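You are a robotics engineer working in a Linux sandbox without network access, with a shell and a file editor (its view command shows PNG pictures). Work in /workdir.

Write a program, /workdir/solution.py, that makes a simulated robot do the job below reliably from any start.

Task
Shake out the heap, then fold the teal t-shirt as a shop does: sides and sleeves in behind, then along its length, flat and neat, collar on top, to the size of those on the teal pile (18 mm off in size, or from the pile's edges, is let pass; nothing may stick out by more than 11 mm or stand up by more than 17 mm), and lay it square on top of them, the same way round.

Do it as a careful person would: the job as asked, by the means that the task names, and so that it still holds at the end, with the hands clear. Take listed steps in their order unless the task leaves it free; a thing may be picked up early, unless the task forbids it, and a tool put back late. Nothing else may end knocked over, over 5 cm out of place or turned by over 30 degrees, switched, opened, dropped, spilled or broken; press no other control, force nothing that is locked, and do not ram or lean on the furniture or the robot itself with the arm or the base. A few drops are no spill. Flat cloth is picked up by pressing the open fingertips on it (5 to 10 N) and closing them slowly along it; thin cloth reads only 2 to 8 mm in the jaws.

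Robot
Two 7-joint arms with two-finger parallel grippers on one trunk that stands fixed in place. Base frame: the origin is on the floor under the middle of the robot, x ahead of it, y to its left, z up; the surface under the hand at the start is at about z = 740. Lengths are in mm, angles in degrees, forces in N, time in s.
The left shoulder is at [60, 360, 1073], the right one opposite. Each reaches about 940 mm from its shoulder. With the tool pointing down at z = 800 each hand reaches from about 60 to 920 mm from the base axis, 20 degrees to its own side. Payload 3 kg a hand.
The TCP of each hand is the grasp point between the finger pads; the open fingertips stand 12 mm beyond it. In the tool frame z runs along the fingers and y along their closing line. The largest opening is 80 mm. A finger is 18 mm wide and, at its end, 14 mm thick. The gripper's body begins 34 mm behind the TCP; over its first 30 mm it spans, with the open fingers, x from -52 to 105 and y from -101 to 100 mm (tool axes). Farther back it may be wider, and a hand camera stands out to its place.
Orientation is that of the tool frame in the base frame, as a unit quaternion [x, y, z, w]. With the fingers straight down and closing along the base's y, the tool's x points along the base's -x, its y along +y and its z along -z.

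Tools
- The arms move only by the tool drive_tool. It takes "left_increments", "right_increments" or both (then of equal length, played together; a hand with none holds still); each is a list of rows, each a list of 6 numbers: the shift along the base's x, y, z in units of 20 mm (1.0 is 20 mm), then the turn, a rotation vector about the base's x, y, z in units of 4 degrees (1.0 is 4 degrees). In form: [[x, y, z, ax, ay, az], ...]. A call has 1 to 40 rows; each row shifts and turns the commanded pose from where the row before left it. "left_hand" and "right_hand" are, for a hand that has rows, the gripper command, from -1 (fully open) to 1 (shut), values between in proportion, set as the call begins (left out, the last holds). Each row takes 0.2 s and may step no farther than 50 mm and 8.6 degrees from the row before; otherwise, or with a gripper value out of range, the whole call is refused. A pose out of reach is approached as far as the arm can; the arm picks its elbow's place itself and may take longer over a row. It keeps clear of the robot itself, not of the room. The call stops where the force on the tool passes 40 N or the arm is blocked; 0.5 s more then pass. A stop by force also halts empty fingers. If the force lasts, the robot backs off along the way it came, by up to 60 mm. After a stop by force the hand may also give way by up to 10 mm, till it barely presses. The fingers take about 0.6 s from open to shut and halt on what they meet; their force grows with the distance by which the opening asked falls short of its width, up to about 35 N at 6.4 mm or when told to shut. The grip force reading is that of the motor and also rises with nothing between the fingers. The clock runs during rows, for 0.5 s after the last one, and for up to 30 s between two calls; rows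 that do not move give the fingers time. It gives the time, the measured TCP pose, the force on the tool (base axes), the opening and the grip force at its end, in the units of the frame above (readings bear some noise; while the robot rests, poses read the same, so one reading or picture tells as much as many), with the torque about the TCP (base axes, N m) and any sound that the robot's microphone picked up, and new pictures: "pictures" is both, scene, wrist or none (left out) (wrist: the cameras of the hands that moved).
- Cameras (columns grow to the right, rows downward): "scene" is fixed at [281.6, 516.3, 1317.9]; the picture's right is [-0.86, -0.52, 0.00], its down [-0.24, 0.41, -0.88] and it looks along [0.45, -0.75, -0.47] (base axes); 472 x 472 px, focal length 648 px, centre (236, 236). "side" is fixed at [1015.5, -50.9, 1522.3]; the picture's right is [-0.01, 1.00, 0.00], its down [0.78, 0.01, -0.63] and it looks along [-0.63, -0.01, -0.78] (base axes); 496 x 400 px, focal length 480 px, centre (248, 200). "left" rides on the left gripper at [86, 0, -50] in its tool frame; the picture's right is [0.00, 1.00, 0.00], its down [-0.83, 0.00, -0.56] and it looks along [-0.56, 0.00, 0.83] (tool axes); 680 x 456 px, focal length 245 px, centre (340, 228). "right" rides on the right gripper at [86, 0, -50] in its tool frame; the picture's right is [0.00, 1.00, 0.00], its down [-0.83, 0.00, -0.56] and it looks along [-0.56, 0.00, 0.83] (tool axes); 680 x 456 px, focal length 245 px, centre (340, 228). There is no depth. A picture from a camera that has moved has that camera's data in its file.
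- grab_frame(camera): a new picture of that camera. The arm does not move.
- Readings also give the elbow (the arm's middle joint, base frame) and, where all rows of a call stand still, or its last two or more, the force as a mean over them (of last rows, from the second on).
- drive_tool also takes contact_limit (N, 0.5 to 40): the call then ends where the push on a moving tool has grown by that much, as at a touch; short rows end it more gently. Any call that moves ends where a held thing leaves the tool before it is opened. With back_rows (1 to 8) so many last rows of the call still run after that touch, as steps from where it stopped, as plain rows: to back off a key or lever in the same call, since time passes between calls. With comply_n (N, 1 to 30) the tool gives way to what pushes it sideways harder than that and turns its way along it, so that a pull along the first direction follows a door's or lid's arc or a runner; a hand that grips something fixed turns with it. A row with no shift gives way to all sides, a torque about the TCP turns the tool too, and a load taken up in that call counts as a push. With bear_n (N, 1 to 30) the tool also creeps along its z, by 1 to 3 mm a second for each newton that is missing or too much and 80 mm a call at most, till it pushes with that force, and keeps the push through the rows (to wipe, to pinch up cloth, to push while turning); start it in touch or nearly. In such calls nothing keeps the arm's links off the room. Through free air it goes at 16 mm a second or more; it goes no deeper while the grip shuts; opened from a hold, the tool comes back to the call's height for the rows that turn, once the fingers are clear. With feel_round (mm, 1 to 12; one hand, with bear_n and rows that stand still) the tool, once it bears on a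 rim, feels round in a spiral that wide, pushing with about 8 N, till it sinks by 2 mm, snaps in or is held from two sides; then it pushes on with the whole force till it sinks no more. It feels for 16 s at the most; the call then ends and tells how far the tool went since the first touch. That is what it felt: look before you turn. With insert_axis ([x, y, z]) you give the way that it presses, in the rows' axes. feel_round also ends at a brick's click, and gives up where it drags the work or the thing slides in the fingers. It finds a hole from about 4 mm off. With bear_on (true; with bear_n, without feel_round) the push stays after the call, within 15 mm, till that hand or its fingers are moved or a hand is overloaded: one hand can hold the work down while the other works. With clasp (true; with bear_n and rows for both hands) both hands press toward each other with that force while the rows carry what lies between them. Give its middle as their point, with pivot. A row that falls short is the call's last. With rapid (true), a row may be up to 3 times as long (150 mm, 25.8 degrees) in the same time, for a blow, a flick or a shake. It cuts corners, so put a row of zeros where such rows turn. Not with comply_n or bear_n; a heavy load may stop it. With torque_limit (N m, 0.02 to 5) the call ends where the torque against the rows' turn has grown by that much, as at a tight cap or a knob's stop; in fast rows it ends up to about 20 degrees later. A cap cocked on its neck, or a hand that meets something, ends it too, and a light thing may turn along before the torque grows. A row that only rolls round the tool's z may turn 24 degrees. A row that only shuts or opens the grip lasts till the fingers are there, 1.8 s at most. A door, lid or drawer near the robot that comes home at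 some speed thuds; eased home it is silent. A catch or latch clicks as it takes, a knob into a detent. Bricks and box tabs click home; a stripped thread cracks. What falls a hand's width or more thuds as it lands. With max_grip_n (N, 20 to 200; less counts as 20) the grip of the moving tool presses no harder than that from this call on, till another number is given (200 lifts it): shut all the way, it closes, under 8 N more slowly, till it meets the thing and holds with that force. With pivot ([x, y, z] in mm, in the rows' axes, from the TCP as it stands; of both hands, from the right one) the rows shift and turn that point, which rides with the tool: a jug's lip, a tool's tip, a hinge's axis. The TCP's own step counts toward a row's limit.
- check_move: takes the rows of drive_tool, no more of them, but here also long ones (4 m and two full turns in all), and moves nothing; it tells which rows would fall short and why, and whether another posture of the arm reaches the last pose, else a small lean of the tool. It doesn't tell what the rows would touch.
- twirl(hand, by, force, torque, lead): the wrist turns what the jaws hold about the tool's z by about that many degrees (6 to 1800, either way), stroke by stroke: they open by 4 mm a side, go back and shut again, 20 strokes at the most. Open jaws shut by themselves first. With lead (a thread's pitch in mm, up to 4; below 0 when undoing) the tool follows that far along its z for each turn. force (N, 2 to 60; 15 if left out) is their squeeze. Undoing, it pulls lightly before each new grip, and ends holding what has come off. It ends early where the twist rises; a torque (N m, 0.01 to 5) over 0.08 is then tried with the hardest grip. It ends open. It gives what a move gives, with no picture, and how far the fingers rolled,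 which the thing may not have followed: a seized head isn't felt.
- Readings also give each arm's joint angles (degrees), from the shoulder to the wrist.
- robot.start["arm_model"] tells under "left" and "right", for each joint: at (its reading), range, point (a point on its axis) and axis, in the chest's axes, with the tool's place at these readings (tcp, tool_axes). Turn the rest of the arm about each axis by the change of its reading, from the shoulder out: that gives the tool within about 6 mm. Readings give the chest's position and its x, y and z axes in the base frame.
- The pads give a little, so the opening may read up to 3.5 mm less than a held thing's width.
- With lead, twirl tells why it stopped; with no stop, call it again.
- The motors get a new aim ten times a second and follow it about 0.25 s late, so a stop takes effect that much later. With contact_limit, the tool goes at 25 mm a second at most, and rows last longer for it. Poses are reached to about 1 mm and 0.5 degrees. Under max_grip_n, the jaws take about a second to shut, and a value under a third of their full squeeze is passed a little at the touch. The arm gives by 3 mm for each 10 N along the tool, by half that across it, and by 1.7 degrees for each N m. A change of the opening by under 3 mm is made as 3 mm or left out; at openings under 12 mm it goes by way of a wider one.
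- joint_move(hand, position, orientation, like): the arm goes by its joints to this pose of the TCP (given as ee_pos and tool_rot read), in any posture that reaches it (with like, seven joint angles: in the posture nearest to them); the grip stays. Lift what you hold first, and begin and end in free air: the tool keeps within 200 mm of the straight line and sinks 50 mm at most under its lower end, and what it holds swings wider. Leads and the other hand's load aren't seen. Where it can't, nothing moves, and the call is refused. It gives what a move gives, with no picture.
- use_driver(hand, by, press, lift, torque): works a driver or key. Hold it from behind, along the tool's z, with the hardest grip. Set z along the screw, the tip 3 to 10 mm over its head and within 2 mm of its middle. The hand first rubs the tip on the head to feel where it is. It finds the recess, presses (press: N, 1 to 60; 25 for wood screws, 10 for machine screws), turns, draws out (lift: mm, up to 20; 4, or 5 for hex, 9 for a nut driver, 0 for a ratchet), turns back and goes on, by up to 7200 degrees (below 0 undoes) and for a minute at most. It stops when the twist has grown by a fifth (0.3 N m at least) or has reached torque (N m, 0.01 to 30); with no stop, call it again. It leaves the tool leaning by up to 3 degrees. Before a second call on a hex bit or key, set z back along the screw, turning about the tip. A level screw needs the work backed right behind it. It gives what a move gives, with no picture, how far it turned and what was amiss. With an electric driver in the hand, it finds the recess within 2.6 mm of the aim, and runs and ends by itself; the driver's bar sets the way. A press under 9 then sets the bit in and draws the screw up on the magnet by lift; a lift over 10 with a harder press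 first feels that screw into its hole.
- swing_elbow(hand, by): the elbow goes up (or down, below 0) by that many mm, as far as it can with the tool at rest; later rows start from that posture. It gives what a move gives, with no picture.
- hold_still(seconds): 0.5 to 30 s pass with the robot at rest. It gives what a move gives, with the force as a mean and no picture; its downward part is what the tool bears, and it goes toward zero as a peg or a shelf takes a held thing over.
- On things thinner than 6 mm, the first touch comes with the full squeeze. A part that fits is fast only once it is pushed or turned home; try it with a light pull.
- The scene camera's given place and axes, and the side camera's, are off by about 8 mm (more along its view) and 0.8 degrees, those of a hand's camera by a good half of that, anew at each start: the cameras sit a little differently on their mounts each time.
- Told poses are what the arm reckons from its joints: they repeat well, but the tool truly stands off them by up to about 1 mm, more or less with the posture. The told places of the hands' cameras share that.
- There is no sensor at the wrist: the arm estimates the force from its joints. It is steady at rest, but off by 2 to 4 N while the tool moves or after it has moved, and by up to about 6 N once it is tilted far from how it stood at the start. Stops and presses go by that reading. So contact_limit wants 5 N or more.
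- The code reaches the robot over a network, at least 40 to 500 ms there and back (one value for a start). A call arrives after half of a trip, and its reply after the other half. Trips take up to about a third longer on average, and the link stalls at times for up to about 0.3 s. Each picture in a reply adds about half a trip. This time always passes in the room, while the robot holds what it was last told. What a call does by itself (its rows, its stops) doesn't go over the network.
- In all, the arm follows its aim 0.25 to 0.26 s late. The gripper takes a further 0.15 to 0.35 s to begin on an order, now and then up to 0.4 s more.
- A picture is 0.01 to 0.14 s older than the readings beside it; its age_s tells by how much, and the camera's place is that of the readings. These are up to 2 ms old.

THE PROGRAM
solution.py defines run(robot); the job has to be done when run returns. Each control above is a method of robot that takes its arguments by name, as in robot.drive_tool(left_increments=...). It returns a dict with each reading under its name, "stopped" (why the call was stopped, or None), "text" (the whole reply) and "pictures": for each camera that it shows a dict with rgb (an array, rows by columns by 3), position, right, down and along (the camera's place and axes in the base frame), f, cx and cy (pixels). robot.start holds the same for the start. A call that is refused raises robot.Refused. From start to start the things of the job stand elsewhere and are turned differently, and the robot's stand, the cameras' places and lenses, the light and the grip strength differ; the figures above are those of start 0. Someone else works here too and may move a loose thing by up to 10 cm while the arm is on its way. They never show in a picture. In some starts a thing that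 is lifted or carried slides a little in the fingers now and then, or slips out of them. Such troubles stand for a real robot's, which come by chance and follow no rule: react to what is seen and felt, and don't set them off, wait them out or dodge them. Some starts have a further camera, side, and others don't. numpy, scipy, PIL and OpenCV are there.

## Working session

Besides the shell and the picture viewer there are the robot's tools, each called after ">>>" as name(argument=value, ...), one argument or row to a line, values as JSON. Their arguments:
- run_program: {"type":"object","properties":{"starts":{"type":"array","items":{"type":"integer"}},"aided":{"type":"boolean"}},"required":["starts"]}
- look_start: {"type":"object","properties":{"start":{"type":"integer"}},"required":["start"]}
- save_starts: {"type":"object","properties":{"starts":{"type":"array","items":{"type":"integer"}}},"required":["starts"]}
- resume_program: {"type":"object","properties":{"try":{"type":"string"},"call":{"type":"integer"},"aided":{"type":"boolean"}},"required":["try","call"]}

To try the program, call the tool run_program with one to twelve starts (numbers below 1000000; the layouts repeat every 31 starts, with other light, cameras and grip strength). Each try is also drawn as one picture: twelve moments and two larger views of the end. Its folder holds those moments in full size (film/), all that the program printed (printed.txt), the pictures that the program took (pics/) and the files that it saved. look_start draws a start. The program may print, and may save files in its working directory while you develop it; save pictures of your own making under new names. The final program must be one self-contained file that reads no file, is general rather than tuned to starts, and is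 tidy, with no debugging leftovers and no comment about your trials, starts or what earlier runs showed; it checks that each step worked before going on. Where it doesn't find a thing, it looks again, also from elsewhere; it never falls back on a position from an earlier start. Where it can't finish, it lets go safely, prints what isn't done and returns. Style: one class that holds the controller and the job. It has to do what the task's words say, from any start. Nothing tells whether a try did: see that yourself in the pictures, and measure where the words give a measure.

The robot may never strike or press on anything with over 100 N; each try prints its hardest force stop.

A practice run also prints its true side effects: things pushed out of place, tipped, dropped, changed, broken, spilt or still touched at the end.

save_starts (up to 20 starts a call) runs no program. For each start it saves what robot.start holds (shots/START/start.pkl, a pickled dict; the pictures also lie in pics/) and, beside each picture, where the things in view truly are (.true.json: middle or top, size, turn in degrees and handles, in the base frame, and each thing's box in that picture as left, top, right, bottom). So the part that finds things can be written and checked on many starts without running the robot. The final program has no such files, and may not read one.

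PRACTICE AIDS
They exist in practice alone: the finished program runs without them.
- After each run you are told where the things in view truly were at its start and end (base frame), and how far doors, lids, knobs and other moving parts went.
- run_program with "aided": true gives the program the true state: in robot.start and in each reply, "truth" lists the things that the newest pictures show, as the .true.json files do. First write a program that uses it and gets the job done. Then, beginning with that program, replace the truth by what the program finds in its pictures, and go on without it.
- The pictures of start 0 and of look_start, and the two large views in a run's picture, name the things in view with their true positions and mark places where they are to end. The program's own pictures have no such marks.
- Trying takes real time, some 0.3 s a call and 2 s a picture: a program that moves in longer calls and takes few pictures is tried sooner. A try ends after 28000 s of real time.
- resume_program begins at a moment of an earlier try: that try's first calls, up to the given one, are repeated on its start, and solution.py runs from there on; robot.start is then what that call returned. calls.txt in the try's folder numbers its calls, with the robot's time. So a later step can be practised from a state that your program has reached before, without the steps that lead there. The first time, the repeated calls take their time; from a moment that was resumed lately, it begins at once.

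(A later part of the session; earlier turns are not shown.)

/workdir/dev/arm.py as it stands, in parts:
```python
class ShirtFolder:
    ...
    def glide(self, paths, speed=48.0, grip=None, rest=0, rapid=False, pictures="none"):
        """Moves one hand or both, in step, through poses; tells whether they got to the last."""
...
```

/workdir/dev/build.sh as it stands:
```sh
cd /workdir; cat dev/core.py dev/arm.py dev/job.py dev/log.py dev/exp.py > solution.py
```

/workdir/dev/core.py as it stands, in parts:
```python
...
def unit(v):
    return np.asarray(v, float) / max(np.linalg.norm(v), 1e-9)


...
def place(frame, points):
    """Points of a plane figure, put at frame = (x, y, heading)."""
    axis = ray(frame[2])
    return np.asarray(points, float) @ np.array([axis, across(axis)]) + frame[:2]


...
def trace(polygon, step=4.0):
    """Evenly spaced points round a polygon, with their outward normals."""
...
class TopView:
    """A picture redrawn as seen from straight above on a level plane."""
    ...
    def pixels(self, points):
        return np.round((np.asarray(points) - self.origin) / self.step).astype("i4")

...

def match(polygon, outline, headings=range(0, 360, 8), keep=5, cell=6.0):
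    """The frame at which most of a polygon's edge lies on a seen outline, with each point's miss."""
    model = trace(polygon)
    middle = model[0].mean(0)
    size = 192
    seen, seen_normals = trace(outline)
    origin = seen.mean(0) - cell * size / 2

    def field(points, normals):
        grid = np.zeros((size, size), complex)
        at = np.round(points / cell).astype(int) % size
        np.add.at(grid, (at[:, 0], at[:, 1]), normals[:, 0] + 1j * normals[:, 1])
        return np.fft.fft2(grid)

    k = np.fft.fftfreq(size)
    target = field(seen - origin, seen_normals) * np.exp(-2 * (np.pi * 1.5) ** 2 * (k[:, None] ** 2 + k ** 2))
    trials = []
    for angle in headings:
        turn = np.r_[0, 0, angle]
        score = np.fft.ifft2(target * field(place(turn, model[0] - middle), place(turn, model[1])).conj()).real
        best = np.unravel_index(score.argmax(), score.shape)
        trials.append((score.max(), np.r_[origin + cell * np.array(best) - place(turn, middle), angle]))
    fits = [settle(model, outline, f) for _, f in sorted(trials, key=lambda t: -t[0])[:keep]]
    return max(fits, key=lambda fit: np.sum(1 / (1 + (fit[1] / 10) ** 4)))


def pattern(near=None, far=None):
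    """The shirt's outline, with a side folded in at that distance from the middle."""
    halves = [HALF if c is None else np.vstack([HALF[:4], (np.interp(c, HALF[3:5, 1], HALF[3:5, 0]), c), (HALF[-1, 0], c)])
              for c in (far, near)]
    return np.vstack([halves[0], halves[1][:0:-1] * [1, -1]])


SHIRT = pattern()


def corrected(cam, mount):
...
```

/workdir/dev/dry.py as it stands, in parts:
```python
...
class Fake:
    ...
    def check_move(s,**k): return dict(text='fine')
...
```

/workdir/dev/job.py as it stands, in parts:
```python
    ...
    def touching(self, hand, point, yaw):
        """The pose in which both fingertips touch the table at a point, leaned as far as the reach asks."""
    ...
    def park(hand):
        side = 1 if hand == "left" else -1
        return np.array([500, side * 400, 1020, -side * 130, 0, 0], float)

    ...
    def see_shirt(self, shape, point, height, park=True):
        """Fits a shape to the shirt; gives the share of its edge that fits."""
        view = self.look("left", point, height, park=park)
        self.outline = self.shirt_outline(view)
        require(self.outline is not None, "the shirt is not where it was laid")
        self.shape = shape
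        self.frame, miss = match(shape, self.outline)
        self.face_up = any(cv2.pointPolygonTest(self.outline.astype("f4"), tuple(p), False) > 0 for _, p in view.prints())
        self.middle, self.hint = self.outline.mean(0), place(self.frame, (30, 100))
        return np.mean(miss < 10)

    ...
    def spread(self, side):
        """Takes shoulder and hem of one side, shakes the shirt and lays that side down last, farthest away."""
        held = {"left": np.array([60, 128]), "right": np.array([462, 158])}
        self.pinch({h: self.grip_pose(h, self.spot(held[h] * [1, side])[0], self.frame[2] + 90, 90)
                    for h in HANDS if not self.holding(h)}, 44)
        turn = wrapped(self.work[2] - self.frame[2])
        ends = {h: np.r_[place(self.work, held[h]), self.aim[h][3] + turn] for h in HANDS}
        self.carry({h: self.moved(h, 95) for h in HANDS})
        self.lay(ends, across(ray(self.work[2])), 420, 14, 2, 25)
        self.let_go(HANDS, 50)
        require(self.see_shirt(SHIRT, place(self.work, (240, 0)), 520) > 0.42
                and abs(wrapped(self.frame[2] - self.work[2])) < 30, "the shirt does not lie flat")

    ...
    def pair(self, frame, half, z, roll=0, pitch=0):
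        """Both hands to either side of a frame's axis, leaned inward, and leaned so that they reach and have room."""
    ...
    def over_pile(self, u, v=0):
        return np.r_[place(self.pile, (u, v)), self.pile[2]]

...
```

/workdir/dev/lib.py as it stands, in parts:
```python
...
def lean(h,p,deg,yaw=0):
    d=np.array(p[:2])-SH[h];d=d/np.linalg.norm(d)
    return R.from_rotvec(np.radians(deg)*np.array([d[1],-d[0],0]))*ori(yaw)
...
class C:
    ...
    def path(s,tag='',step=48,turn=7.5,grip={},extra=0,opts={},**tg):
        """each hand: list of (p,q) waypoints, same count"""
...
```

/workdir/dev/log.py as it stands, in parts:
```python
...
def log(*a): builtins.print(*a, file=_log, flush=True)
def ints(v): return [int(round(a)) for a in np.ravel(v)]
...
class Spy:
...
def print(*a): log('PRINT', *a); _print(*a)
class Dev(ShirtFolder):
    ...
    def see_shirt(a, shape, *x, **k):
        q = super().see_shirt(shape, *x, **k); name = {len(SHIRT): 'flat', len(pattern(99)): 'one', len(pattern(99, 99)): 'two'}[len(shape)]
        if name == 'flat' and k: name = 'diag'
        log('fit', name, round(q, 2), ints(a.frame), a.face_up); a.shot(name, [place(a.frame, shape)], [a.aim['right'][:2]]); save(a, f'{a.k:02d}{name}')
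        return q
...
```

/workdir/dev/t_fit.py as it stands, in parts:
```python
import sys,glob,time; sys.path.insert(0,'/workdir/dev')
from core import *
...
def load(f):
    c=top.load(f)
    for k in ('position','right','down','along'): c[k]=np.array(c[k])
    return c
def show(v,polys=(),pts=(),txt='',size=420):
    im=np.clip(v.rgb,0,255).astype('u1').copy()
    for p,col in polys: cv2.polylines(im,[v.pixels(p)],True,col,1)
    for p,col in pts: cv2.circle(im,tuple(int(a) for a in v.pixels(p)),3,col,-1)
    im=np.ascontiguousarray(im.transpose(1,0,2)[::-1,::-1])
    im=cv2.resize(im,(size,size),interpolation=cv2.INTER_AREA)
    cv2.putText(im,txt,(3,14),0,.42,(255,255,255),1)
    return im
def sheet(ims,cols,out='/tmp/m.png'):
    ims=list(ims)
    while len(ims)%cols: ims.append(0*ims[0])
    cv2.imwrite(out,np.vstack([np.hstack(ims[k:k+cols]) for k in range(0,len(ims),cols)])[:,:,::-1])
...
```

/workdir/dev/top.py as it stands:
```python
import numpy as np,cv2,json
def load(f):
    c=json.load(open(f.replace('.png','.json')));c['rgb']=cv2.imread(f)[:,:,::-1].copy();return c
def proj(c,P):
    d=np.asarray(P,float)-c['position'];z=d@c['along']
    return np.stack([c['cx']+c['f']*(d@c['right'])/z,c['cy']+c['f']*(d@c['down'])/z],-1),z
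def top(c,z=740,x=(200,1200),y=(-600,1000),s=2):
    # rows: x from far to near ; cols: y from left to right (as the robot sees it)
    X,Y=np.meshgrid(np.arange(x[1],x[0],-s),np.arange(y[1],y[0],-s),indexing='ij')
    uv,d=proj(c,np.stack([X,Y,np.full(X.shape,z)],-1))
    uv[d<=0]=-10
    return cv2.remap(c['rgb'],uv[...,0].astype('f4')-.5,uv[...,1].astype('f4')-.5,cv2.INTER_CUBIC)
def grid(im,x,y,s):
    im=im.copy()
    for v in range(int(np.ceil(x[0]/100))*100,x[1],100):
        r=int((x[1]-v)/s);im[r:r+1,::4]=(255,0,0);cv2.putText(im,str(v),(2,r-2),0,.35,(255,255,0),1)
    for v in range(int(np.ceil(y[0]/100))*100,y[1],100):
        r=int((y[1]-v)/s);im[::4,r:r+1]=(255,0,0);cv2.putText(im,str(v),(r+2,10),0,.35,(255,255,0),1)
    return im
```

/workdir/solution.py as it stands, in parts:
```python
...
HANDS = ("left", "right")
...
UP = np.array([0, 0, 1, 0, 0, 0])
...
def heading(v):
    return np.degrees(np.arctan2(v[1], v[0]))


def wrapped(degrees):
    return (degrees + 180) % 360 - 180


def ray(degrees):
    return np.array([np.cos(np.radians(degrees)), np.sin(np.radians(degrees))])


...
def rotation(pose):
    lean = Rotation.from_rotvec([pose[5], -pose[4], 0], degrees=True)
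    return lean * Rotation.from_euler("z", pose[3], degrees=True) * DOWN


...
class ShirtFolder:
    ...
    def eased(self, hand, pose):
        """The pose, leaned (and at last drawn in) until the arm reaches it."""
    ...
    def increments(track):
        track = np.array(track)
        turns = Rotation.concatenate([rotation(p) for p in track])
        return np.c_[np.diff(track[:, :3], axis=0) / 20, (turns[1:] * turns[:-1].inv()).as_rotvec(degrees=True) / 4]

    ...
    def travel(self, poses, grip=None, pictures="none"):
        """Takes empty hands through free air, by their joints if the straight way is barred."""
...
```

```bash
cd /workdir; cp dev/job.py dev/job_029.py; cp dev/arm.py dev/arm_029.py; cp dev/core.py dev/core_029.py
python3 - <<'E'
import re
s=open('dev/core.py').read()
s=s.replace('''def match(polygon, outline, headings=range(0, 360, 8), keep=5, cell=6.0):
    """The frame at which most of a polygon's edge lies on a seen outline, with each point's miss."""
    model = trace(polygon)
''','''def match(model, outline, headings=range(0, 360, 8), keep=5, cell=6.0):
    """The frame at which most of a model's edge lies on a seen outline, with each point's miss."""
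''')
s=s.replace('''SHIRT = pattern()

''','''def part(centre, radius):
    """The stretch of the open shirt's edge round a point."""
    points, normals = trace(pattern())
    near = np.linalg.norm(points - centre, axis=1) < radius
    return points[near], normals[near]

''')
open('dev/core.py','w').write(s)
E
cat > dev/t_part.py <<'E'
import sys,pickle; sys.path.insert(0,'/workdir/dev')
from t_fit import *
ims=[]
fs=sorted(glob.glob('/workdir/runs/029_start*/snap_*.pkl'))
fs=[f for f in fs if any(f'start{s}/' in f for s in (0,2,9,18))]
for f in fs:
    cam,z,c,polys,pts=pickle.load(open(f,'rb'))
    st=pickle.load(open(f.replace('snap_','state_'),'rb'))
    o=st['outline']; v=TopView(cam,z,c,400,2.4)
    t=time.time(); res=[]
    for centre,r,pt in (((120,180),125,(62,150)),((120,-180),125,(62,-150)),((478,170),150,(462,154))):
        m=part(centre,r); fr,miss=match(m,o); res.append((np.mean(miss<8),place(fr,m[0]),place(fr,pt)))
    im=np.clip(v.rgb,0,255).astype('u1')
    P=[]
    for (q,ps,pt),col in zip(res,[(255,0,0),(255,255,0),(0,0,255)]):
        if q>0.6:
            P.append((pt,col))
            for p in ps: cv2.circle(im,tuple(int(a) for a in v.pixels(p)),1,col,-1)
    v.rgb=im
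    ims.append(show(v,[],P,f.split('start')[-1].replace('/snap_',' ')[:-4]+' '+' '.join(f'{q:.2f}' for q,_,_ in res),330))
sheet(ims,6); print(time.time()-t)
E
python3 dev/t_part.py
```

```text
0.2606351375579834
```

View /tmp/m.png

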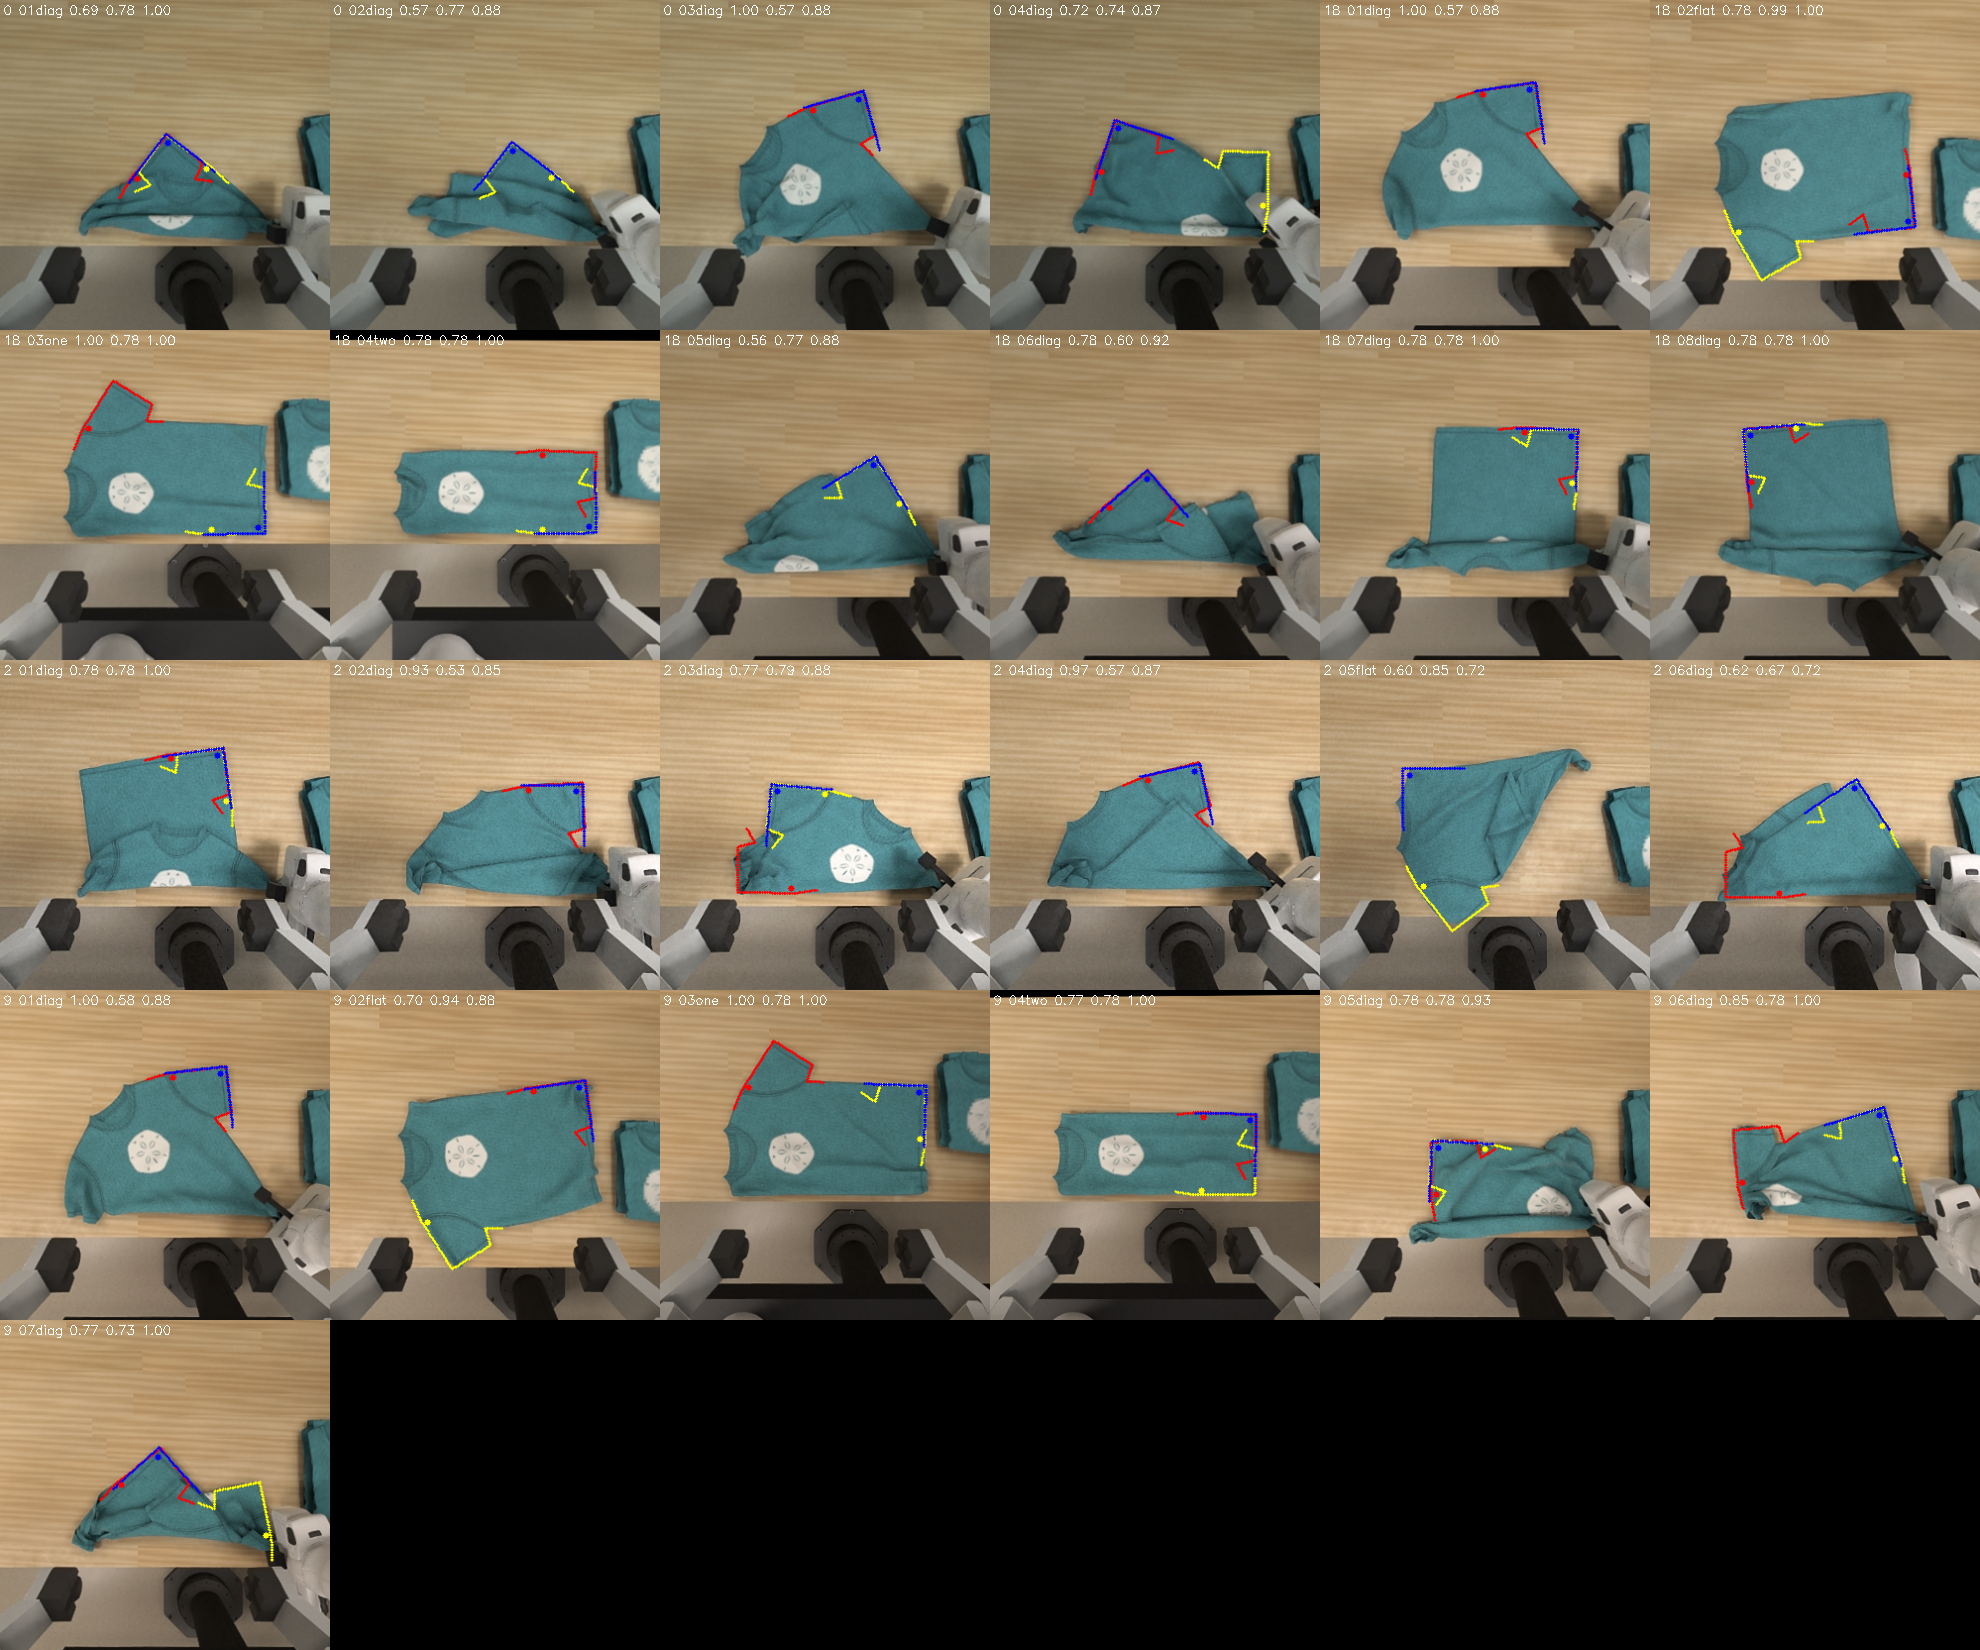

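```bash
cd /workdir; sed -i 's/self.frame, miss = match(shape, self.outline)/self.frame, miss = match(trace(shape), self.outline)/' dev/job.py; sed -i 's/match(trace(shape)/match(trace(shape)/; s/see_shirt(SHIRT/see_shirt(pattern()/' dev/job.py; sed -i 's/len(SHIRT)/len(pattern())/' dev/log.py
cat > dev/exp.py <<'E'
import re
def first_fail(a, paths):
    rows = {h + "_increments": a.increments([a.aim[h], *(a.eased(h, p) for p in path)]).tolist() for h, path in paths.items()}
    t = a.robot.r.check_move(**rows)['text']
    m = re.findall(r'(left|right) hand would fall short: row (\d+)[^(]*\(row \d+: ([^;]*);', t)
    if not m: return 99, ''
    m = min(m, key=lambda x: int(x[1])); return int(m[1]), m[0][0] + ':' + ('' if 'other arm' in m[2] else m[2][:14])
def run(robot):
    a = Dev(Spy(robot)); z = 740
    a.travel({h: a.park(h) for h in HANDS})
    halves = list(range(170, 39, -10))
    log('B: pinch phase; least distance between the TCPs')
    for M in ((476, 245), (520, 245), (560, 245), (476, 200), (562, 175)):
        for skew in (0, 20):
            frame = np.r_[M, 90 - skew]
            pts = dict(zip(HANDS, place(frame, [(0, 82), (0, -82)])))
            for twist in (0, 20):
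                R = a.touching('right', pts['right'], frame[2] + 90 + twist)
                if R is None: log(M, skew, twist, 'no reach'); continue
                out = []
                for al, mag in ((0, 0), (90, 30), (135, 30), (180, 30), (90, 55), (135, 55), (180, 55)):
                    # the right hand stands at its place; the left comes nearer and nearer
                    Ls = [leaned(place(frame, (0, 2 * h - 82)), z + 50, frame[2] - 90, -mag * ray(al)) for h in (130, 120, 110, 100, 90, 82, 75, 68, 60)]
                    n, why = first_fail(a, {'right': [R + 120 * UP, R + 60 * UP] + [R + 30 * UP] * 9, 'left': [a.aim['left'], Ls[0] + 60 * UP] + Ls})
                    out.append(f"{al}/{mag}:" + ('ok' if n == 99 else str(([999, 999] + [260, 240, 220, 200, 180, 164, 150, 136, 120])[n - 1]) + why))
                log(M, 'skew', skew, 'twist', twist, 'lean', ints(R[4:]), *out)
    log('A: lay phase; half span that fails')
    spans = [130, 100, 90, 80, 70, 65, 60, 55, 50, 45, 40]
    global leaned
    ridge = leaned
    for pile in ((656, -280, -10), (680, -226, 10), (586, -384, 0), (576, -276, 5)):
        a.pile = np.array(pile, float); a.room = 0
        for u, h in ((126, 235), (0, 112), (-78, 46), (-88, 110)):
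            out = []
            for kind in ('ridge', 'body'):
                leaned = ridge if kind == 'ridge' else (lambda p, z, yaw, lean: body(p, z, yaw, lean))
                for roll, pitch in ((15, 0), (15, 20), (25, 0)):
                    ps = [a.pair(a.over_pile(u), s, 781 + h, roll, pitch) for s in spans]
                    n, why = first_fail(a, {'right': [ps[0]['right']] + [p['right'] for p in ps], 'left': [a.aim['left']] + [p['left'] for p in ps]})
                    out.append(f"{kind[0]}{roll}/{pitch}:" + ('ok' if n == 99 else str(([999] + spans)[n - 1]) + why))
            log(pile, u, 'leftlean', ints(ps[6]['left'][4:]), *out)
def body(point, z, yaw, lean):
    tilt = Rotation.from_rotvec([lean[1], -lean[0], 0], degrees=True)
    closing = tilt.inv().apply(np.cross(np.r_[ray(yaw), 0], tilt.apply([0, 0, 1])))
    return np.r_[point, z, yaw + wrapped(heading(closing) + 90 - yaw), lean]
E
sh dev/build.sh; python3 - <<'E'
import sys; sys.path.insert(0,'/workdir')
import os; os.makedirs('/tmp/x_start0',exist_ok=True); os.chdir('/tmp/x_start0')
import solution as S, numpy as np
for f in (S.leaned,S.body):
    p=f((0,0),0,-90,np.array([30,-35.])); r=S.rotation(p); print(p, r.apply([1,0,0]).round(2), r.apply([0,1,0]).round(2))
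E
```

```text
[  0.           0.           0.         -80.12464163  30.
 -35.        ] [ 0.    0.79 -0.62] [0.88 0.29 0.37]
[   0.            0.            0.         -100.42576974   30.
  -35.        ] [ 0.31  0.84 -0.45] [ 0.83 -0.    0.56]
```

>>> run_program(
  starts=[18],
  aided=true,
)

```text
start 18: the program ran to its end; ended at 58 s after 230 calls; force stops 0; side effects: none; picture: runs/030_start18/film.png
truly, at the start (base frame, mm): teal t-shirt middle [594.0, 110.0, 770.0], its own corners (two of the hem, then the upper outer ends) [[517.0, 134.0, 742.0], [582.0, 82.0, 745.0], [579.0, 25.0, 741.0], [543.0, 202.0, 741.0]], the middle of its top edge [692.0, 81.0, 749.0], 18% lying open; folded teal t-shirt middle [572.0, -134.0, 771.0], turned -91.0 degrees; folded teal t-shirt middle [581.0, -131.0, 750.0], turned -93.0 degrees
truly, at the end (base frame, mm): teal t-shirt middle [594.0, 110.0, 770.0], its own corners (two of the hem, then the upper outer ends) [[517.0, 134.0, 742.0], [582.0, 82.0, 745.0], [579.0, 25.0, 741.0], [543.0, 202.0, 741.0]], the middle of its top edge [692.0, 81.0, 749.0], 18% lying open; folded teal t-shirt middle [572.0, -134.0, 771.0], turned -91.0 degrees; folded teal t-shirt middle [581.0, -131.0, 750.0], turned -93.0 degrees
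```

```bash
cd /workdir; cat runs/030_start18/log.txt
```

```text
#1 _run_module_as_main r7 t=2.2 (2.2/2) l:[500, 400, 1019] F[1, 0, 0] w79.9 r:[500, -401, 1020] F[1, 0, 0] w79.9
B: pinch phase; least distance between the TCPs
(476, 245) skew 0 twist 0 lean [0, 0] 0/0:999l: 90/30:999l: 135/30:999l: 180/30:999l: 90/55:ok 135/55:999l: 180/55:999l:
(476, 245) skew 0 twist 20 lean [0, 0] 0/0:999l: 90/30:999l: 135/30:999l: 180/30:999l: 90/55:ok 135/55:999l: 180/55:999l:
(476, 245) skew 20 twist 0 lean [0, 0] 0/0:180l: 90/30:ok 135/30:ok 180/30:150l:joint 6 at its 90/55:ok 135/55:150l:joint 6 at its 180/55:999l:
(476, 245) skew 20 twist 20 lean [0, 0] 0/0:180l: 90/30:ok 135/30:ok 180/30:ok 90/55:ok 135/55:150l:joint 6 at its 180/55:999l:
(520, 245) skew 0 twist 0 lean [11, 0] 0/0:999l: 90/30:999l: 135/30:999l: 180/30:999l: 90/55:164l: 135/55:999l: 180/55:999l:
(520, 245) skew 0 twist 20 lean [8, 3] 0/0:999l: 90/30:180l: 135/30:999l: 180/30:999l: 90/55:ok 135/55:180l:joint 6 at its 180/55:999l:
(520, 245) skew 20 twist 0 lean [0, 0] 0/0:180l: 90/30:ok 135/30:ok 180/30:ok 90/55:ok 135/55:ok 180/55:200l:joint 5, 7 at 
(520, 245) skew 20 twist 20 lean [0, 0] 0/0:180l: 90/30:ok 135/30:ok 180/30:ok 90/55:ok 135/55:ok 180/55:200l:joint 5, 7 at 
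(560, 245) skew 0 twist 0 lean [25, 0] 0/0:999l: 90/30:999l: 135/30:999l: 180/30:999l: 90/55:240l: 135/55:999l: 180/55:999l:
(560, 245) skew 0 twist 20 lean [17, 6] 0/0:999l: 90/30:220l: 135/30:240l:joint 6 at its 180/30:999l: 90/55:200l: 135/55:ok 180/55:999l:
(560, 245) 20 0 no reach
(560, 245) skew 20 twist 20 lean [12, 0] 0/0:200l: 90/30:150l: 135/30:ok 180/30:136l: 90/55:ok 135/55:ok 180/55:240l:joint 5, 7 at 
(476, 200) skew 0 twist 0 lean [0, 0] 0/0:999l: 90/30:999l: 135/30:999l: 180/30:ok 90/55:ok 135/55:999l: 180/55:164l:the arm would 
(476, 200) skew 0 twist 20 lean [0, 0] 0/0:999l: 90/30:999l: 135/30:999l: 180/30:ok 90/55:ok 135/55:999l: 180/55:164l:the arm would 
(476, 200) skew 20 twist 0 lean [0, 0] 0/0:180l: 90/30:ok 135/30:164l:joint 6 at its 180/30:ok 90/55:ok 135/55:164l:joint 6 at its 180/55:ok
(476, 200) skew 20 twist 20 lean [0, 0] 0/0:180l: 90/30:ok 135/30:164l:joint 6 at its 180/30:ok 90/55:ok 135/55:164l:joint 6 at its 180/55:ok
(562, 175) skew 0 twist 0 lean [1, 0] 0/0:220l: 90/30:136l: 135/30:120l: 180/30:120l: 90/55:120l: 135/55:ok 180/55:260l:the arm would 
(562, 175) skew 0 twist 20 lean [1, 0] 0/0:220l: 90/30:136l: 135/30:120l: 180/30:120l: 90/55:ok 135/55:ok 180/55:260l:the arm would 
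(562, 175) skew 20 twist 0 lean [0, 0] 0/0:200l: 90/30:ok 135/30:ok 180/30:ok 90/55:ok 135/55:ok 180/55:ok
(562, 175) skew 20 twist 20 lean [0, 0] 0/0:200l: 90/30:ok 135/30:ok 180/30:ok 90/55:ok 135/55:ok 180/55:ok
A: lay phase; half span that fails
(656, -280, -10) 126 leftlean [49, -44] r15/0:ok r15/20:ok r25/0:ok b15/0:ok b15/20:ok b25/0:ok
(656, -280, -10) 0 leftlean [-4, -25] r15/0:ok r15/20:ok r25/0:ok b15/0:ok b15/20:ok b25/0:ok
(656, -280, -10) -78 leftlean [-4, -25] r15/0:ok r15/20:40l: r25/0:ok b15/0:ok b15/20:40l: b25/0:ok
(656, -280, -10) -88 leftlean [-4, -25] r15/0:ok r15/20:50l: r25/0:ok b15/0:ok b15/20:50l: b25/0:ok
(680, -226, 10) 126 leftlean [19, -29] r15/0:ok r15/20:ok r25/0:ok b15/0:ok b15/20:ok b25/0:ok
(680, -226, 10) 0 leftlean [4, -25] r15/0:40l: r15/20:ok r25/0:ok b15/0:40l: b15/20:ok b25/0:ok
(680, -226, 10) -78 leftlean [4, -25] r15/0:45l: r15/20:ok r25/0:ok b15/0:45l: b15/20:ok b25/0:ok
(680, -226, 10) -88 leftlean [4, -25] r15/0:ok r15/20:ok r25/0:ok b15/0:ok b15/20:ok b25/0:ok
(586, -384, 0) 126 leftlean [44, -50] r15/0:ok r15/20:ok r25/0:ok b15/0:ok b15/20:ok b25/0:ok
(586, -384, 0) 0 leftlean [0, -25] r15/0:ok r15/20:ok r25/0:ok b15/0:ok b15/20:ok b25/0:ok
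(586, -384, 0) -78 leftlean [0, -25] r15/0:50l: r15/20:ok r25/0:ok b15/0:50l: b15/20:ok b25/0:ok
(586, -384, 0) -88 leftlean [0, -25] r15/0:45l: r15/20:40l: r25/0:ok b15/0:45l: b15/20:40l: b25/0:ok
(576, -276, 5) 126 leftlean [3, -25] r15/0:ok r15/20:45l: r25/0:ok b15/0:ok b15/20:45l: b25/0:ok
(576, -276, 5) 0 leftlean [2, -25] r15/0:ok r15/20:ok r25/0:ok b15/0:ok b15/20:ok b25/0:ok
(576, -276, 5) -78 leftlean [2, -25] r15/0:ok r15/20:ok r25/0:ok b15/0:ok b15/20:ok b25/0:ok
(576, -276, 5) -88 leftlean [2, -25] r15/0:ok r15/20:ok r25/0:ok b15/0:ok b15/20:ok b25/0:ok
```

```bash
cd /workdir; cp dev/exp.py dev/exp_030.py; cat > dev/exp.py <<'E'
import re
def first_fail(a, paths):
    rows = {h + "_increments": a.increments([a.aim[h], *(a.eased(h, p) for p in path)]).tolist() for h, path in paths.items()}
    t = a.robot.r.check_move(**rows)['text']
    m = re.findall(r'(left|right) hand would fall short: row (\d+)[^(]*\(row \d+: ([^;]*); short by (\d+)', t)
    if not m: return 'ok'
    m = min(m, key=lambda x: int(x[1])); return f"{m[0][0]}{m[1]}{'' if 'other arm' in m[2] else 'J'}-{m[3]}"
def run(robot):
    a = Dev(Spy(robot)); z = 740
    a.travel({h: a.park(h) for h in HANDS})
    for name, edge, side in (('18', 348, -25), ('10', 285, -60), ('17', 450, -98), ('far', 450, -60)):
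        for skew in (0, 8, 16):
            s, c = np.sin(np.radians(skew)), np.cos(np.radians(skew))
            M = np.array([max(edge + 14, 372) + 99 * c + 239 * s - (12 if skew else 0), side + 38 + 99 * s + 233 * c])
            frame = np.r_[M, 90 - skew]
            pts = dict(zip(HANDS, place(frame, [(0, 82), (0, -82)])))
            L = a.touching('left', pts['left'], frame[2] - 90)
            a.travel({'left': L + 190 * UP, 'right': a.park('right')}); a.glide({'left': L + 100 * UP})
            log(name, 'skew', skew, ints(M), 'elbow', ints(a.read['left_elbow']), ints(a.read['left_joint angles']))
            for twist in (0, 15):
                R = a.touching('right', pts['right'], frame[2] + 90 + twist)
                if R is None: log('   ', twist, 'no reach'); continue
                R = R + np.r_[18 * unit(pts['left'] - pts['right']), 0, 0, 0, 0]
                out = []
                for al, mag in ((0, 0), (90, 20), (90, 35), (60, 35), (120, 35), (150, 35), (180, 20), (90, 45)):
                    A = leaned(pts['left'], z + 55, frame[2] - 90, -mag * ray(al - skew))
                    out.append(f"{al}/{mag}:" + first_fail(a, {'right': [a.aim['right'], a.aim['right'], R + 90 * UP - [0, 120, 0, 0, 0, 0], R + 90 * UP, R], 'left': [L] + [A] * 4}))
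                log('    twist', twist, 'lean', ints(R[4:]), *out)
E
sh dev/build.sh
```

```text
(no output)
```

>>> run_program(
  starts=[18],
  aided=true,
)

```text
start 18: the program ran to its end; ended at 76 s after 201 calls; force stops 0; side effects: none; picture: runs/031_start18/film.png
truly, at the start (base frame, mm): teal t-shirt middle [594.0, 110.0, 770.0], its own corners (two of the hem, then the upper outer ends) [[517.0, 134.0, 742.0], [582.0, 82.0, 745.0], [579.0, 25.0, 741.0], [543.0, 202.0, 741.0]], the middle of its top edge [692.0, 81.0, 749.0], 18% lying open; folded teal t-shirt middle [572.0, -134.0, 771.0], turned -91.0 degrees; folded teal t-shirt middle [581.0, -131.0, 750.0], turned -93.0 degrees
truly, at the end (base frame, mm): teal t-shirt middle [594.0, 110.0, 770.0], its own corners (two of the hem, then the upper outer ends) [[517.0, 134.0, 742.0], [582.0, 82.0, 745.0], [579.0, 25.0, 741.0], [543.0, 202.0, 741.0]], the middle of its top edge [692.0, 81.0, 749.0], 18% lying open; folded teal t-shirt middle [572.0, -134.0, 771.0], turned -91.0 degrees; folded teal t-shirt middle [581.0, -131.0, 750.0], turned -93.0 degrees
```

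```bash
cd /workdir; grep -v '^#' runs/031_start18/log.txt
```

```text
18 skew 0 [471, 246] elbow [109, 326, 1394] [-8, -5, 29, 165, 7, 19, 14]
    twist 0 lean [0, 0] 0/0:r4-40 90/20:r5-22 90/35:r5-22 60/35:r5-27 120/35:ok 150/35:ok 180/20:r5-22 90/45:ok
    twist 15 lean [0, 0] 0/0:r4-40 90/20:r5-22 90/35:r5-22 60/35:r4-10 120/35:ok 150/35:ok 180/20:r5-22 90/45:ok
18 skew 8 [491, 258] elbow [123, 335, 1393] [-10, -3, 25, 163, 4, 20, 3]
    twist 0 lean [3, 0] 0/0:r4-20 90/20:r5-42 90/35:r5-11 60/35:r4-20 120/35:ok 150/35:ok 180/20:ok 90/45:ok
    twist 15 lean [2, 0] 0/0:r4-20 90/20:r5-22 90/35:r5-11 60/35:r4-20 120/35:ok 150/35:ok 180/20:ok 90/45:ok
18 skew 16 [521, 264] elbow [145, 346, 1388] [-12, 1, 22, 158, -1, 21, -4]
    twist 0 lean [13, -4] 0/0:r4-20 90/20:r4-20 90/35:r5-22 60/35:r4-45 120/35:ok 150/35:ok 180/20:r5-11 90/45:ok
    twist 15 lean [9, 0] 0/0:r4-10 90/20:r4-10 90/35:ok 60/35:r4-39 120/35:ok 150/35:ok 180/20:ok 90/45:ok
10 skew 0 [471, 211] elbow [116, 322, 1392] [-8, -3, 33, 163, 4, 20, 22]
    twist 0 lean [0, 0] 0/0:r4-30 90/20:r5-22 90/35:r5-11 60/35:r5-30 120/35:ok 150/35:ok 180/20:ok 90/45:ok
    twist 15 lean [0, 0] 0/0:r4-30 90/20:r5-22 90/35:r5-11 60/35:r4-9 120/35:ok 150/35:ok 180/20:ok 90/45:ok
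10 skew 8 [491, 223] elbow [129, 330, 1391] [-10, -2, 30, 161, 2, 20, 11]
    twist 0 lean [0, 0] 0/0:r4-20 90/20:r5-11 90/35:ok 60/35:r5-22 120/35:ok 150/35:r4-20 180/20:ok 90/45:ok
    twist 15 lean [0, 0] 0/0:r4-20 90/20:r5-11 90/35:ok 60/35:r4-10 120/35:ok 150/35:r4-20 180/20:ok 90/45:ok
10 skew 16 [521, 229] elbow [151, 341, 1386] [-12, 2, 27, 157, -3, 22, 2]
    twist 0 lean [0, 0] 0/0:r4-10 90/20:r5-11 90/35:ok 60/35:r4-10 120/35:ok 150/35:ok 180/20:ok 90/45:ok
    twist 15 lean [0, 0] 0/0:r4-10 90/20:r5-11 90/35:ok 60/35:r4-10 120/35:ok 150/35:ok 180/20:ok 90/45:ok
17 skew 0 [563, 173] elbow [195, 335, 1369] [-6, 11, 28, 145, -12, 26, 33]
    twist 0 lean [1, 0] 0/0:r4-60 90/20:r5-45 90/35:r5-41 60/35:r4-10 120/35:ok 150/35:r4-70 180/20:r5-34 90/45:r5-22
    twist 15 lean [1, 0] 0/0:r4-60 90/20:r5-44 90/35:r5-42 60/35:r4-20 120/35:ok 150/35:r4-60 180/20:r5-34 90/45:r5-22
17 skew 8 [583, 185] elbow [205, 344, 1365] [-9, 13, 28, 142, -13, 27, 22]
    twist 0 lean [8, -1] 0/0:r4-40 90/20:r5-55 90/35:r5-45 60/35:r4-20 120/35:r5-34 150/35:r4-30 180/20:r5-66 90/45:r5-22
    twist 15 lean [6, 1] 0/0:r4-40 90/20:r5-53 90/35:r5-56 60/35:r4-29 120/35:ok 150/35:r4-30 180/20:r5-34 90/45:r5-11
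17 skew 16 [613, 191] elbow [221, 354, 1357] [-11, 16, 27, 138, -15, 29, 12]
    twist 0 lean [20, -6] 0/0:r4-59 90/20:r4-20 90/35:r5-45 60/35:r4-43 120/35:r5-45 150/35:r5-34 180/20:r5-90 90/45:r5-22
    twist 15 lean [14, 0] 0/0:r4-20 90/20:r5-59 90/35:r5-34 60/35:r4-31 120/35:r5-11 150/35:ok 180/20:r5-34 90/45:r5-11
far skew 0 [563, 211] elbow [187, 344, 1373] [-11, 9, 29, 147, -10, 25, 27]
    twist 0 lean [12, 0] 0/0:r4-50 90/20:r5-66 90/35:r5-67 60/35:r4-30 120/35:r5-55 150/35:r4-60 180/20:r4-20 90/45:r5-45
    twist 15 lean [10, 3] 0/0:r4-40 90/20:r5-63 90/35:r5-65 60/35:r4-50 120/35:r5-45 150/35:r4-50 180/20:r5-90 90/45:r5-34
far skew 8 [583, 223] elbow [197, 354, 1369] [-14, 11, 28, 145, -12, 26, 17]
    twist 0 lean [23, -3] 0/0:r4-63 90/20:r4-10 90/35:r5-45 60/35:r4-45 120/35:r5-56 150/35:r5-65 180/20:r4-10 90/45:r5-34
    twist 15 lean [17, 2] 0/0:r4-20 90/20:r5-67 90/35:r5-34 60/35:r4-34 120/35:r5-34 150/35:r5-45 180/20:r5-56 90/45:r5-22
far skew 16 [613, 229] elbow [215, 365, 1360] [-16, 15, 27, 140, -14, 28, 7]
    0 no reach
    15 no reach
```

```bash
cd /workdir; cp dev/exp.py dev/exp_031.py; python3 - <<'E'
s=open('dev/exp.py').read()
s=s.replace("for skew in (0, 8, 16):","for skew, like in ((0, (-50, 10, 60, 150, 0, 25, 15)), (0, (15, 5, -5, 150, 0, 25, 15)), (0, (0, 0, -30, 150, -20, 40, 15)), (0, (60, 25, -60, 150, 30, 30, 0)), (0, (90, 40, -80, 150, 40, 40, 0))):")
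s=s.replace("(('18', 348, -25), ('10', 285, -60), ('17', 450, -98), ('far', 450, -60))","(('18', 348, -25), ('17', 450, -98), ('far', 450, -60))")
s=s.replace("a.glide({'left': L + 100 * UP})","g = L + 190 * UP; a.read = robot.joint_move(hand='left', position=g[:3].tolist(), orientation=rotation(g).as_quat().tolist(), like=list(like)); log('after joint move', ints(a.read['left_elbow']), ints(a.read['left_joint angles'])); a.glide({'left': L + 100 * UP}, 20)")
s=s.replace("for twist in (0, 15):","for twist in (0,):")
open('dev/exp.py','w').write(s)
E
sh dev/build.sh; python3 -c "
import pickle;S=pickle.load(open('/workdir/shots/0/start.pkl','rb'));print(S['arm_model']['left'])"
```

```text
{'at': [11.68, 10.01, 5.18, 104.34, -0.95, 65.7, 17.25], 'range': [[-164.0, 164.0], [-99.0, 99.0], [-164.0, 164.0], [6.0, 174.0], [-164.0, 164.0], [-33.0, 179.0], [-209.0, 119.0]], 'point': [[60.0, 360.0, 0.0], [60.0, 360.0, 0.0], [113.8, 348.9, 311.2], [191.5, 325.2, 296.9], [558.7, 213.1, 214.0], [558.7, 213.1, 214.0], [642.8, 187.1, 107.0]], 'axis': [[0.0, 0.0, -1.0], [0.2024, 0.9793, 0.0], [-0.1703, 0.0352, -0.9848], [0.2887, 0.9573, -0.0157], [-0.8707, 0.2693, 0.4116], [0.2953, 0.9554, -0.0005], [0.0002, 0.0005, 1.0]], 'slides': [False, False, False, False, False, False, False], 'tcp': [642.8, 187.0, 7.0], 'tool_axes': [[-1.0, -0.0013, 0.0002], [-0.0013, 1.0, -0.0005], [-0.0002, -0.0005, -1.0]]}
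```

>>> run_program(
  starts=[18],
  aided=true,
)

```text
start 18: the program ran to its end; ended at 117 s after 166 calls; force stops 0; side effects: none; picture: runs/032_start18/film.png
truly, at the start (base frame, mm): teal t-shirt middle [594.0, 110.0, 770.0], its own corners (two of the hem, then the upper outer ends) [[517.0, 134.0, 742.0], [582.0, 82.0, 745.0], [579.0, 25.0, 741.0], [543.0, 202.0, 741.0]], the middle of its top edge [692.0, 81.0, 749.0], 18% lying open; folded teal t-shirt middle [572.0, -134.0, 771.0], turned -91.0 degrees; folded teal t-shirt middle [581.0, -131.0, 750.0], turned -93.0 degrees
truly, at the end (base frame, mm): teal t-shirt middle [594.0, 110.0, 770.0], its own corners (two of the hem, then the upper outer ends) [[517.0, 134.0, 742.0], [582.0, 82.0, 745.0], [579.0, 25.0, 741.0], [543.0, 202.0, 741.0]], the middle of its top edge [692.0, 81.0, 749.0], 18% lying open; folded teal t-shirt middle [572.0, -134.0, 771.0], turned -91.0 degrees; folded teal t-shirt middle [581.0, -131.0, 750.0], turned -93.0 degrees
```

```bash
cd /workdir; grep -v '^#' runs/032_start18/log.txt
```

```text
after joint move [-10, 290, 1384] [-14, -27, 38, 162, 24, 42, 1]
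18 skew 0 [471, 246] elbow [104, 315, 1393] [-23, -6, 46, 165, 13, 20, 10]
    twist 0 lean [0, 0] 0/0:r4-40 90/20:r5-22 90/35:r5-22 60/35:r5-31 120/35:ok 150/35:ok 180/20:r5-22 90/45:ok
after joint move [17, 372, 1397] [18, -22, 1, 164, 1, 39, 18]
18 skew 0 [471, 246] elbow [113, 341, 1395] [18, -5, 2, 166, 1, 19, 18]
    twist 0 lean [0, 0] 0/0:r4-39 90/20:r5-22 90/35:r5-22 60/35:r4-40 120/35:ok 150/35:ok 180/20:r5-21 90/45:ok
after joint move [21, 384, 1396] [23, -22, -4, 164, -3, 39, 21]
18 skew 0 [471, 246] elbow [115, 344, 1395] [24, -5, -5, 165, -1, 19, 20]
    twist 0 lean [0, 0] 0/0:r4-40 90/20:r5-90 90/35:r5-22 60/35:r4-40 120/35:ok 150/35:ok 180/20:r5-21 90/45:ok
after joint move [34, 419, 1393] [38, -24, -21, 163, -13, 40, 29]
18 skew 0 [471, 246] elbow [118, 354, 1394] [42, -5, -24, 165, -6, 19, 23]
    twist 0 lean [0, 0] 0/0:r4-39 90/20:r4-80 90/35:r4-30 60/35:r4-50 120/35:ok 150/35:ok 180/20:r5-21 90/45:ok
after joint move [-38, 203, 1343] [145, 40, -120, 161, 45, 52, -14]
18 skew 0 [471, 246] elbow [67, 230, 1373] [126, 20, -96, 162, 47, 28, -14]
    twist 0 lean [0, 0] 0/0:r4-99 90/20:r4-90 90/35:r4-30 60/35:r4-60 120/35:r4-40 150/35:r4-120 180/20:r3-23 90/45:ok
after joint move [108, 307, 1392] [-34, -6, 59, 144, 8, 40, 18]
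17 skew 0 [563, 173] elbow [210, 372, 1363] [-29, 16, 50, 144, -26, 28, 42]
    twist 0 lean [1, 0] 0/0:r4-60 90/20:r5-42 90/35:r5-42 60/35:r5-34 120/35:ok 150/35:ok 180/20:r5-32 90/45:r5-22
after joint move [119, 333, 1393] [19, -3, 4, 144, 1, 39, 23]
17 skew 0 [563, 173] elbow [184, 309, 1371] [20, 10, 4, 145, -2, 25, 26]
    twist 0 lean [1, 0] 0/0:r4-60 90/20:r5-41 90/35:r5-45 60/35:r4-50 120/35:ok 150/35:r4-60 180/20:r5-34 90/45:r5-22
after joint move [119, 332, 1393] [19, -3, 5, 144, 0, 39, 24]
17 skew 0 [563, 173] elbow [184, 310, 1371] [19, 10, 5, 145, -2, 25, 26]
    twist 0 lean [1, 0] 0/0:r4-60 90/20:r5-45 90/35:r5-45 60/35:r4-40 120/35:ok 150/35:r4-60 180/20:r5-34 90/45:r5-22
after joint move [124, 344, 1393] [56, -4, -32, 144, -3, 39, 26]
17 skew 0 [563, 173] elbow [166, 270, 1368] [59, 12, -33, 145, 14, 26, 14]
    twist 0 lean [1, 0] 0/0:r4-59 90/20:r4-89 90/35:r4-50 60/35:r4-70 120/35:r4-30 150/35:r4-60 180/20:r5-34 90/45:r4-10
after joint move [62, 202, 1359] [120, 27, -95, 142, 37, 48, -3]
17 skew 0 [563, 173] elbow [118, 177, 1337] [96, 28, -66, 142, 46, 36, -8]
    twist 0 lean [1, 0] 0/0:r4-99 90/20:r4-100 90/35:r4-50 60/35:r4-70 120/35:r4-50 150/35:r4-70 180/20:r5-79 90/45:r4-10
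after joint move [89, 282, 1389] [-45, -12, 66, 146, 18, 41, 7]
far skew 0 [563, 211] elbow [202, 393, 1365] [-41, 16, 56, 146, -29, 28, 40]
    twist 0 lean [12, 0] 0/0:r4-50 90/20:r5-66 90/35:r5-69 60/35:r4-24 120/35:r5-55 150/35:r5-22 180/20:r4-20 90/45:r5-45
after joint move [109, 342, 1395] [19, -5, 0, 146, 1, 39, 19]
far skew 0 [563, 211] elbow [178, 319, 1375] [19, 8, 1, 148, 0, 24, 20]
    twist 0 lean [12, 0] 0/0:r4-50 90/20:r4-50 90/35:r4-20 60/35:r4-40 120/35:r5-55 150/35:r4-70 180/20:r4-20 90/45:r5-45
after joint move [109, 342, 1395] [19, -5, 1, 146, 0, 39, 19]
far skew 0 [563, 211] elbow [176, 315, 1375] [24, 8, -4, 148, 1, 24, 18]
    twist 0 lean [12, 0] 0/0:r4-50 90/20:r4-60 90/35:r4-20 60/35:r4-50 120/35:r5-55 150/35:r4-60 180/20:r4-20 90/45:r5-45
after joint move [119, 370, 1394] [63, -7, -44, 146, -8, 39, 26]
far skew 0 [563, 211] elbow [164, 280, 1372] [61, 10, -39, 147, 16, 25, 8]
    twist 0 lean [12, 0] 0/0:r4-100 90/20:r4-100 90/35:r4-40 60/35:r4-75 120/35:r4-20 150/35:r4-40 180/20:r4-20 90/45:r4-14
after joint move [65, 213, 1364] [121, 26, -100, 144, 36, 47, -7]
far skew 0 [563, 211] elbow [129, 199, 1349] [92, 24, -67, 145, 43, 33, -11]
    twist 0 lean [12, 0] 0/0:r3-24 90/20:r4-100 90/35:r4-40 60/35:r4-80 120/35:r4-30 150/35:r4-50 180/20:r3J-25 90/45:r4-10
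```

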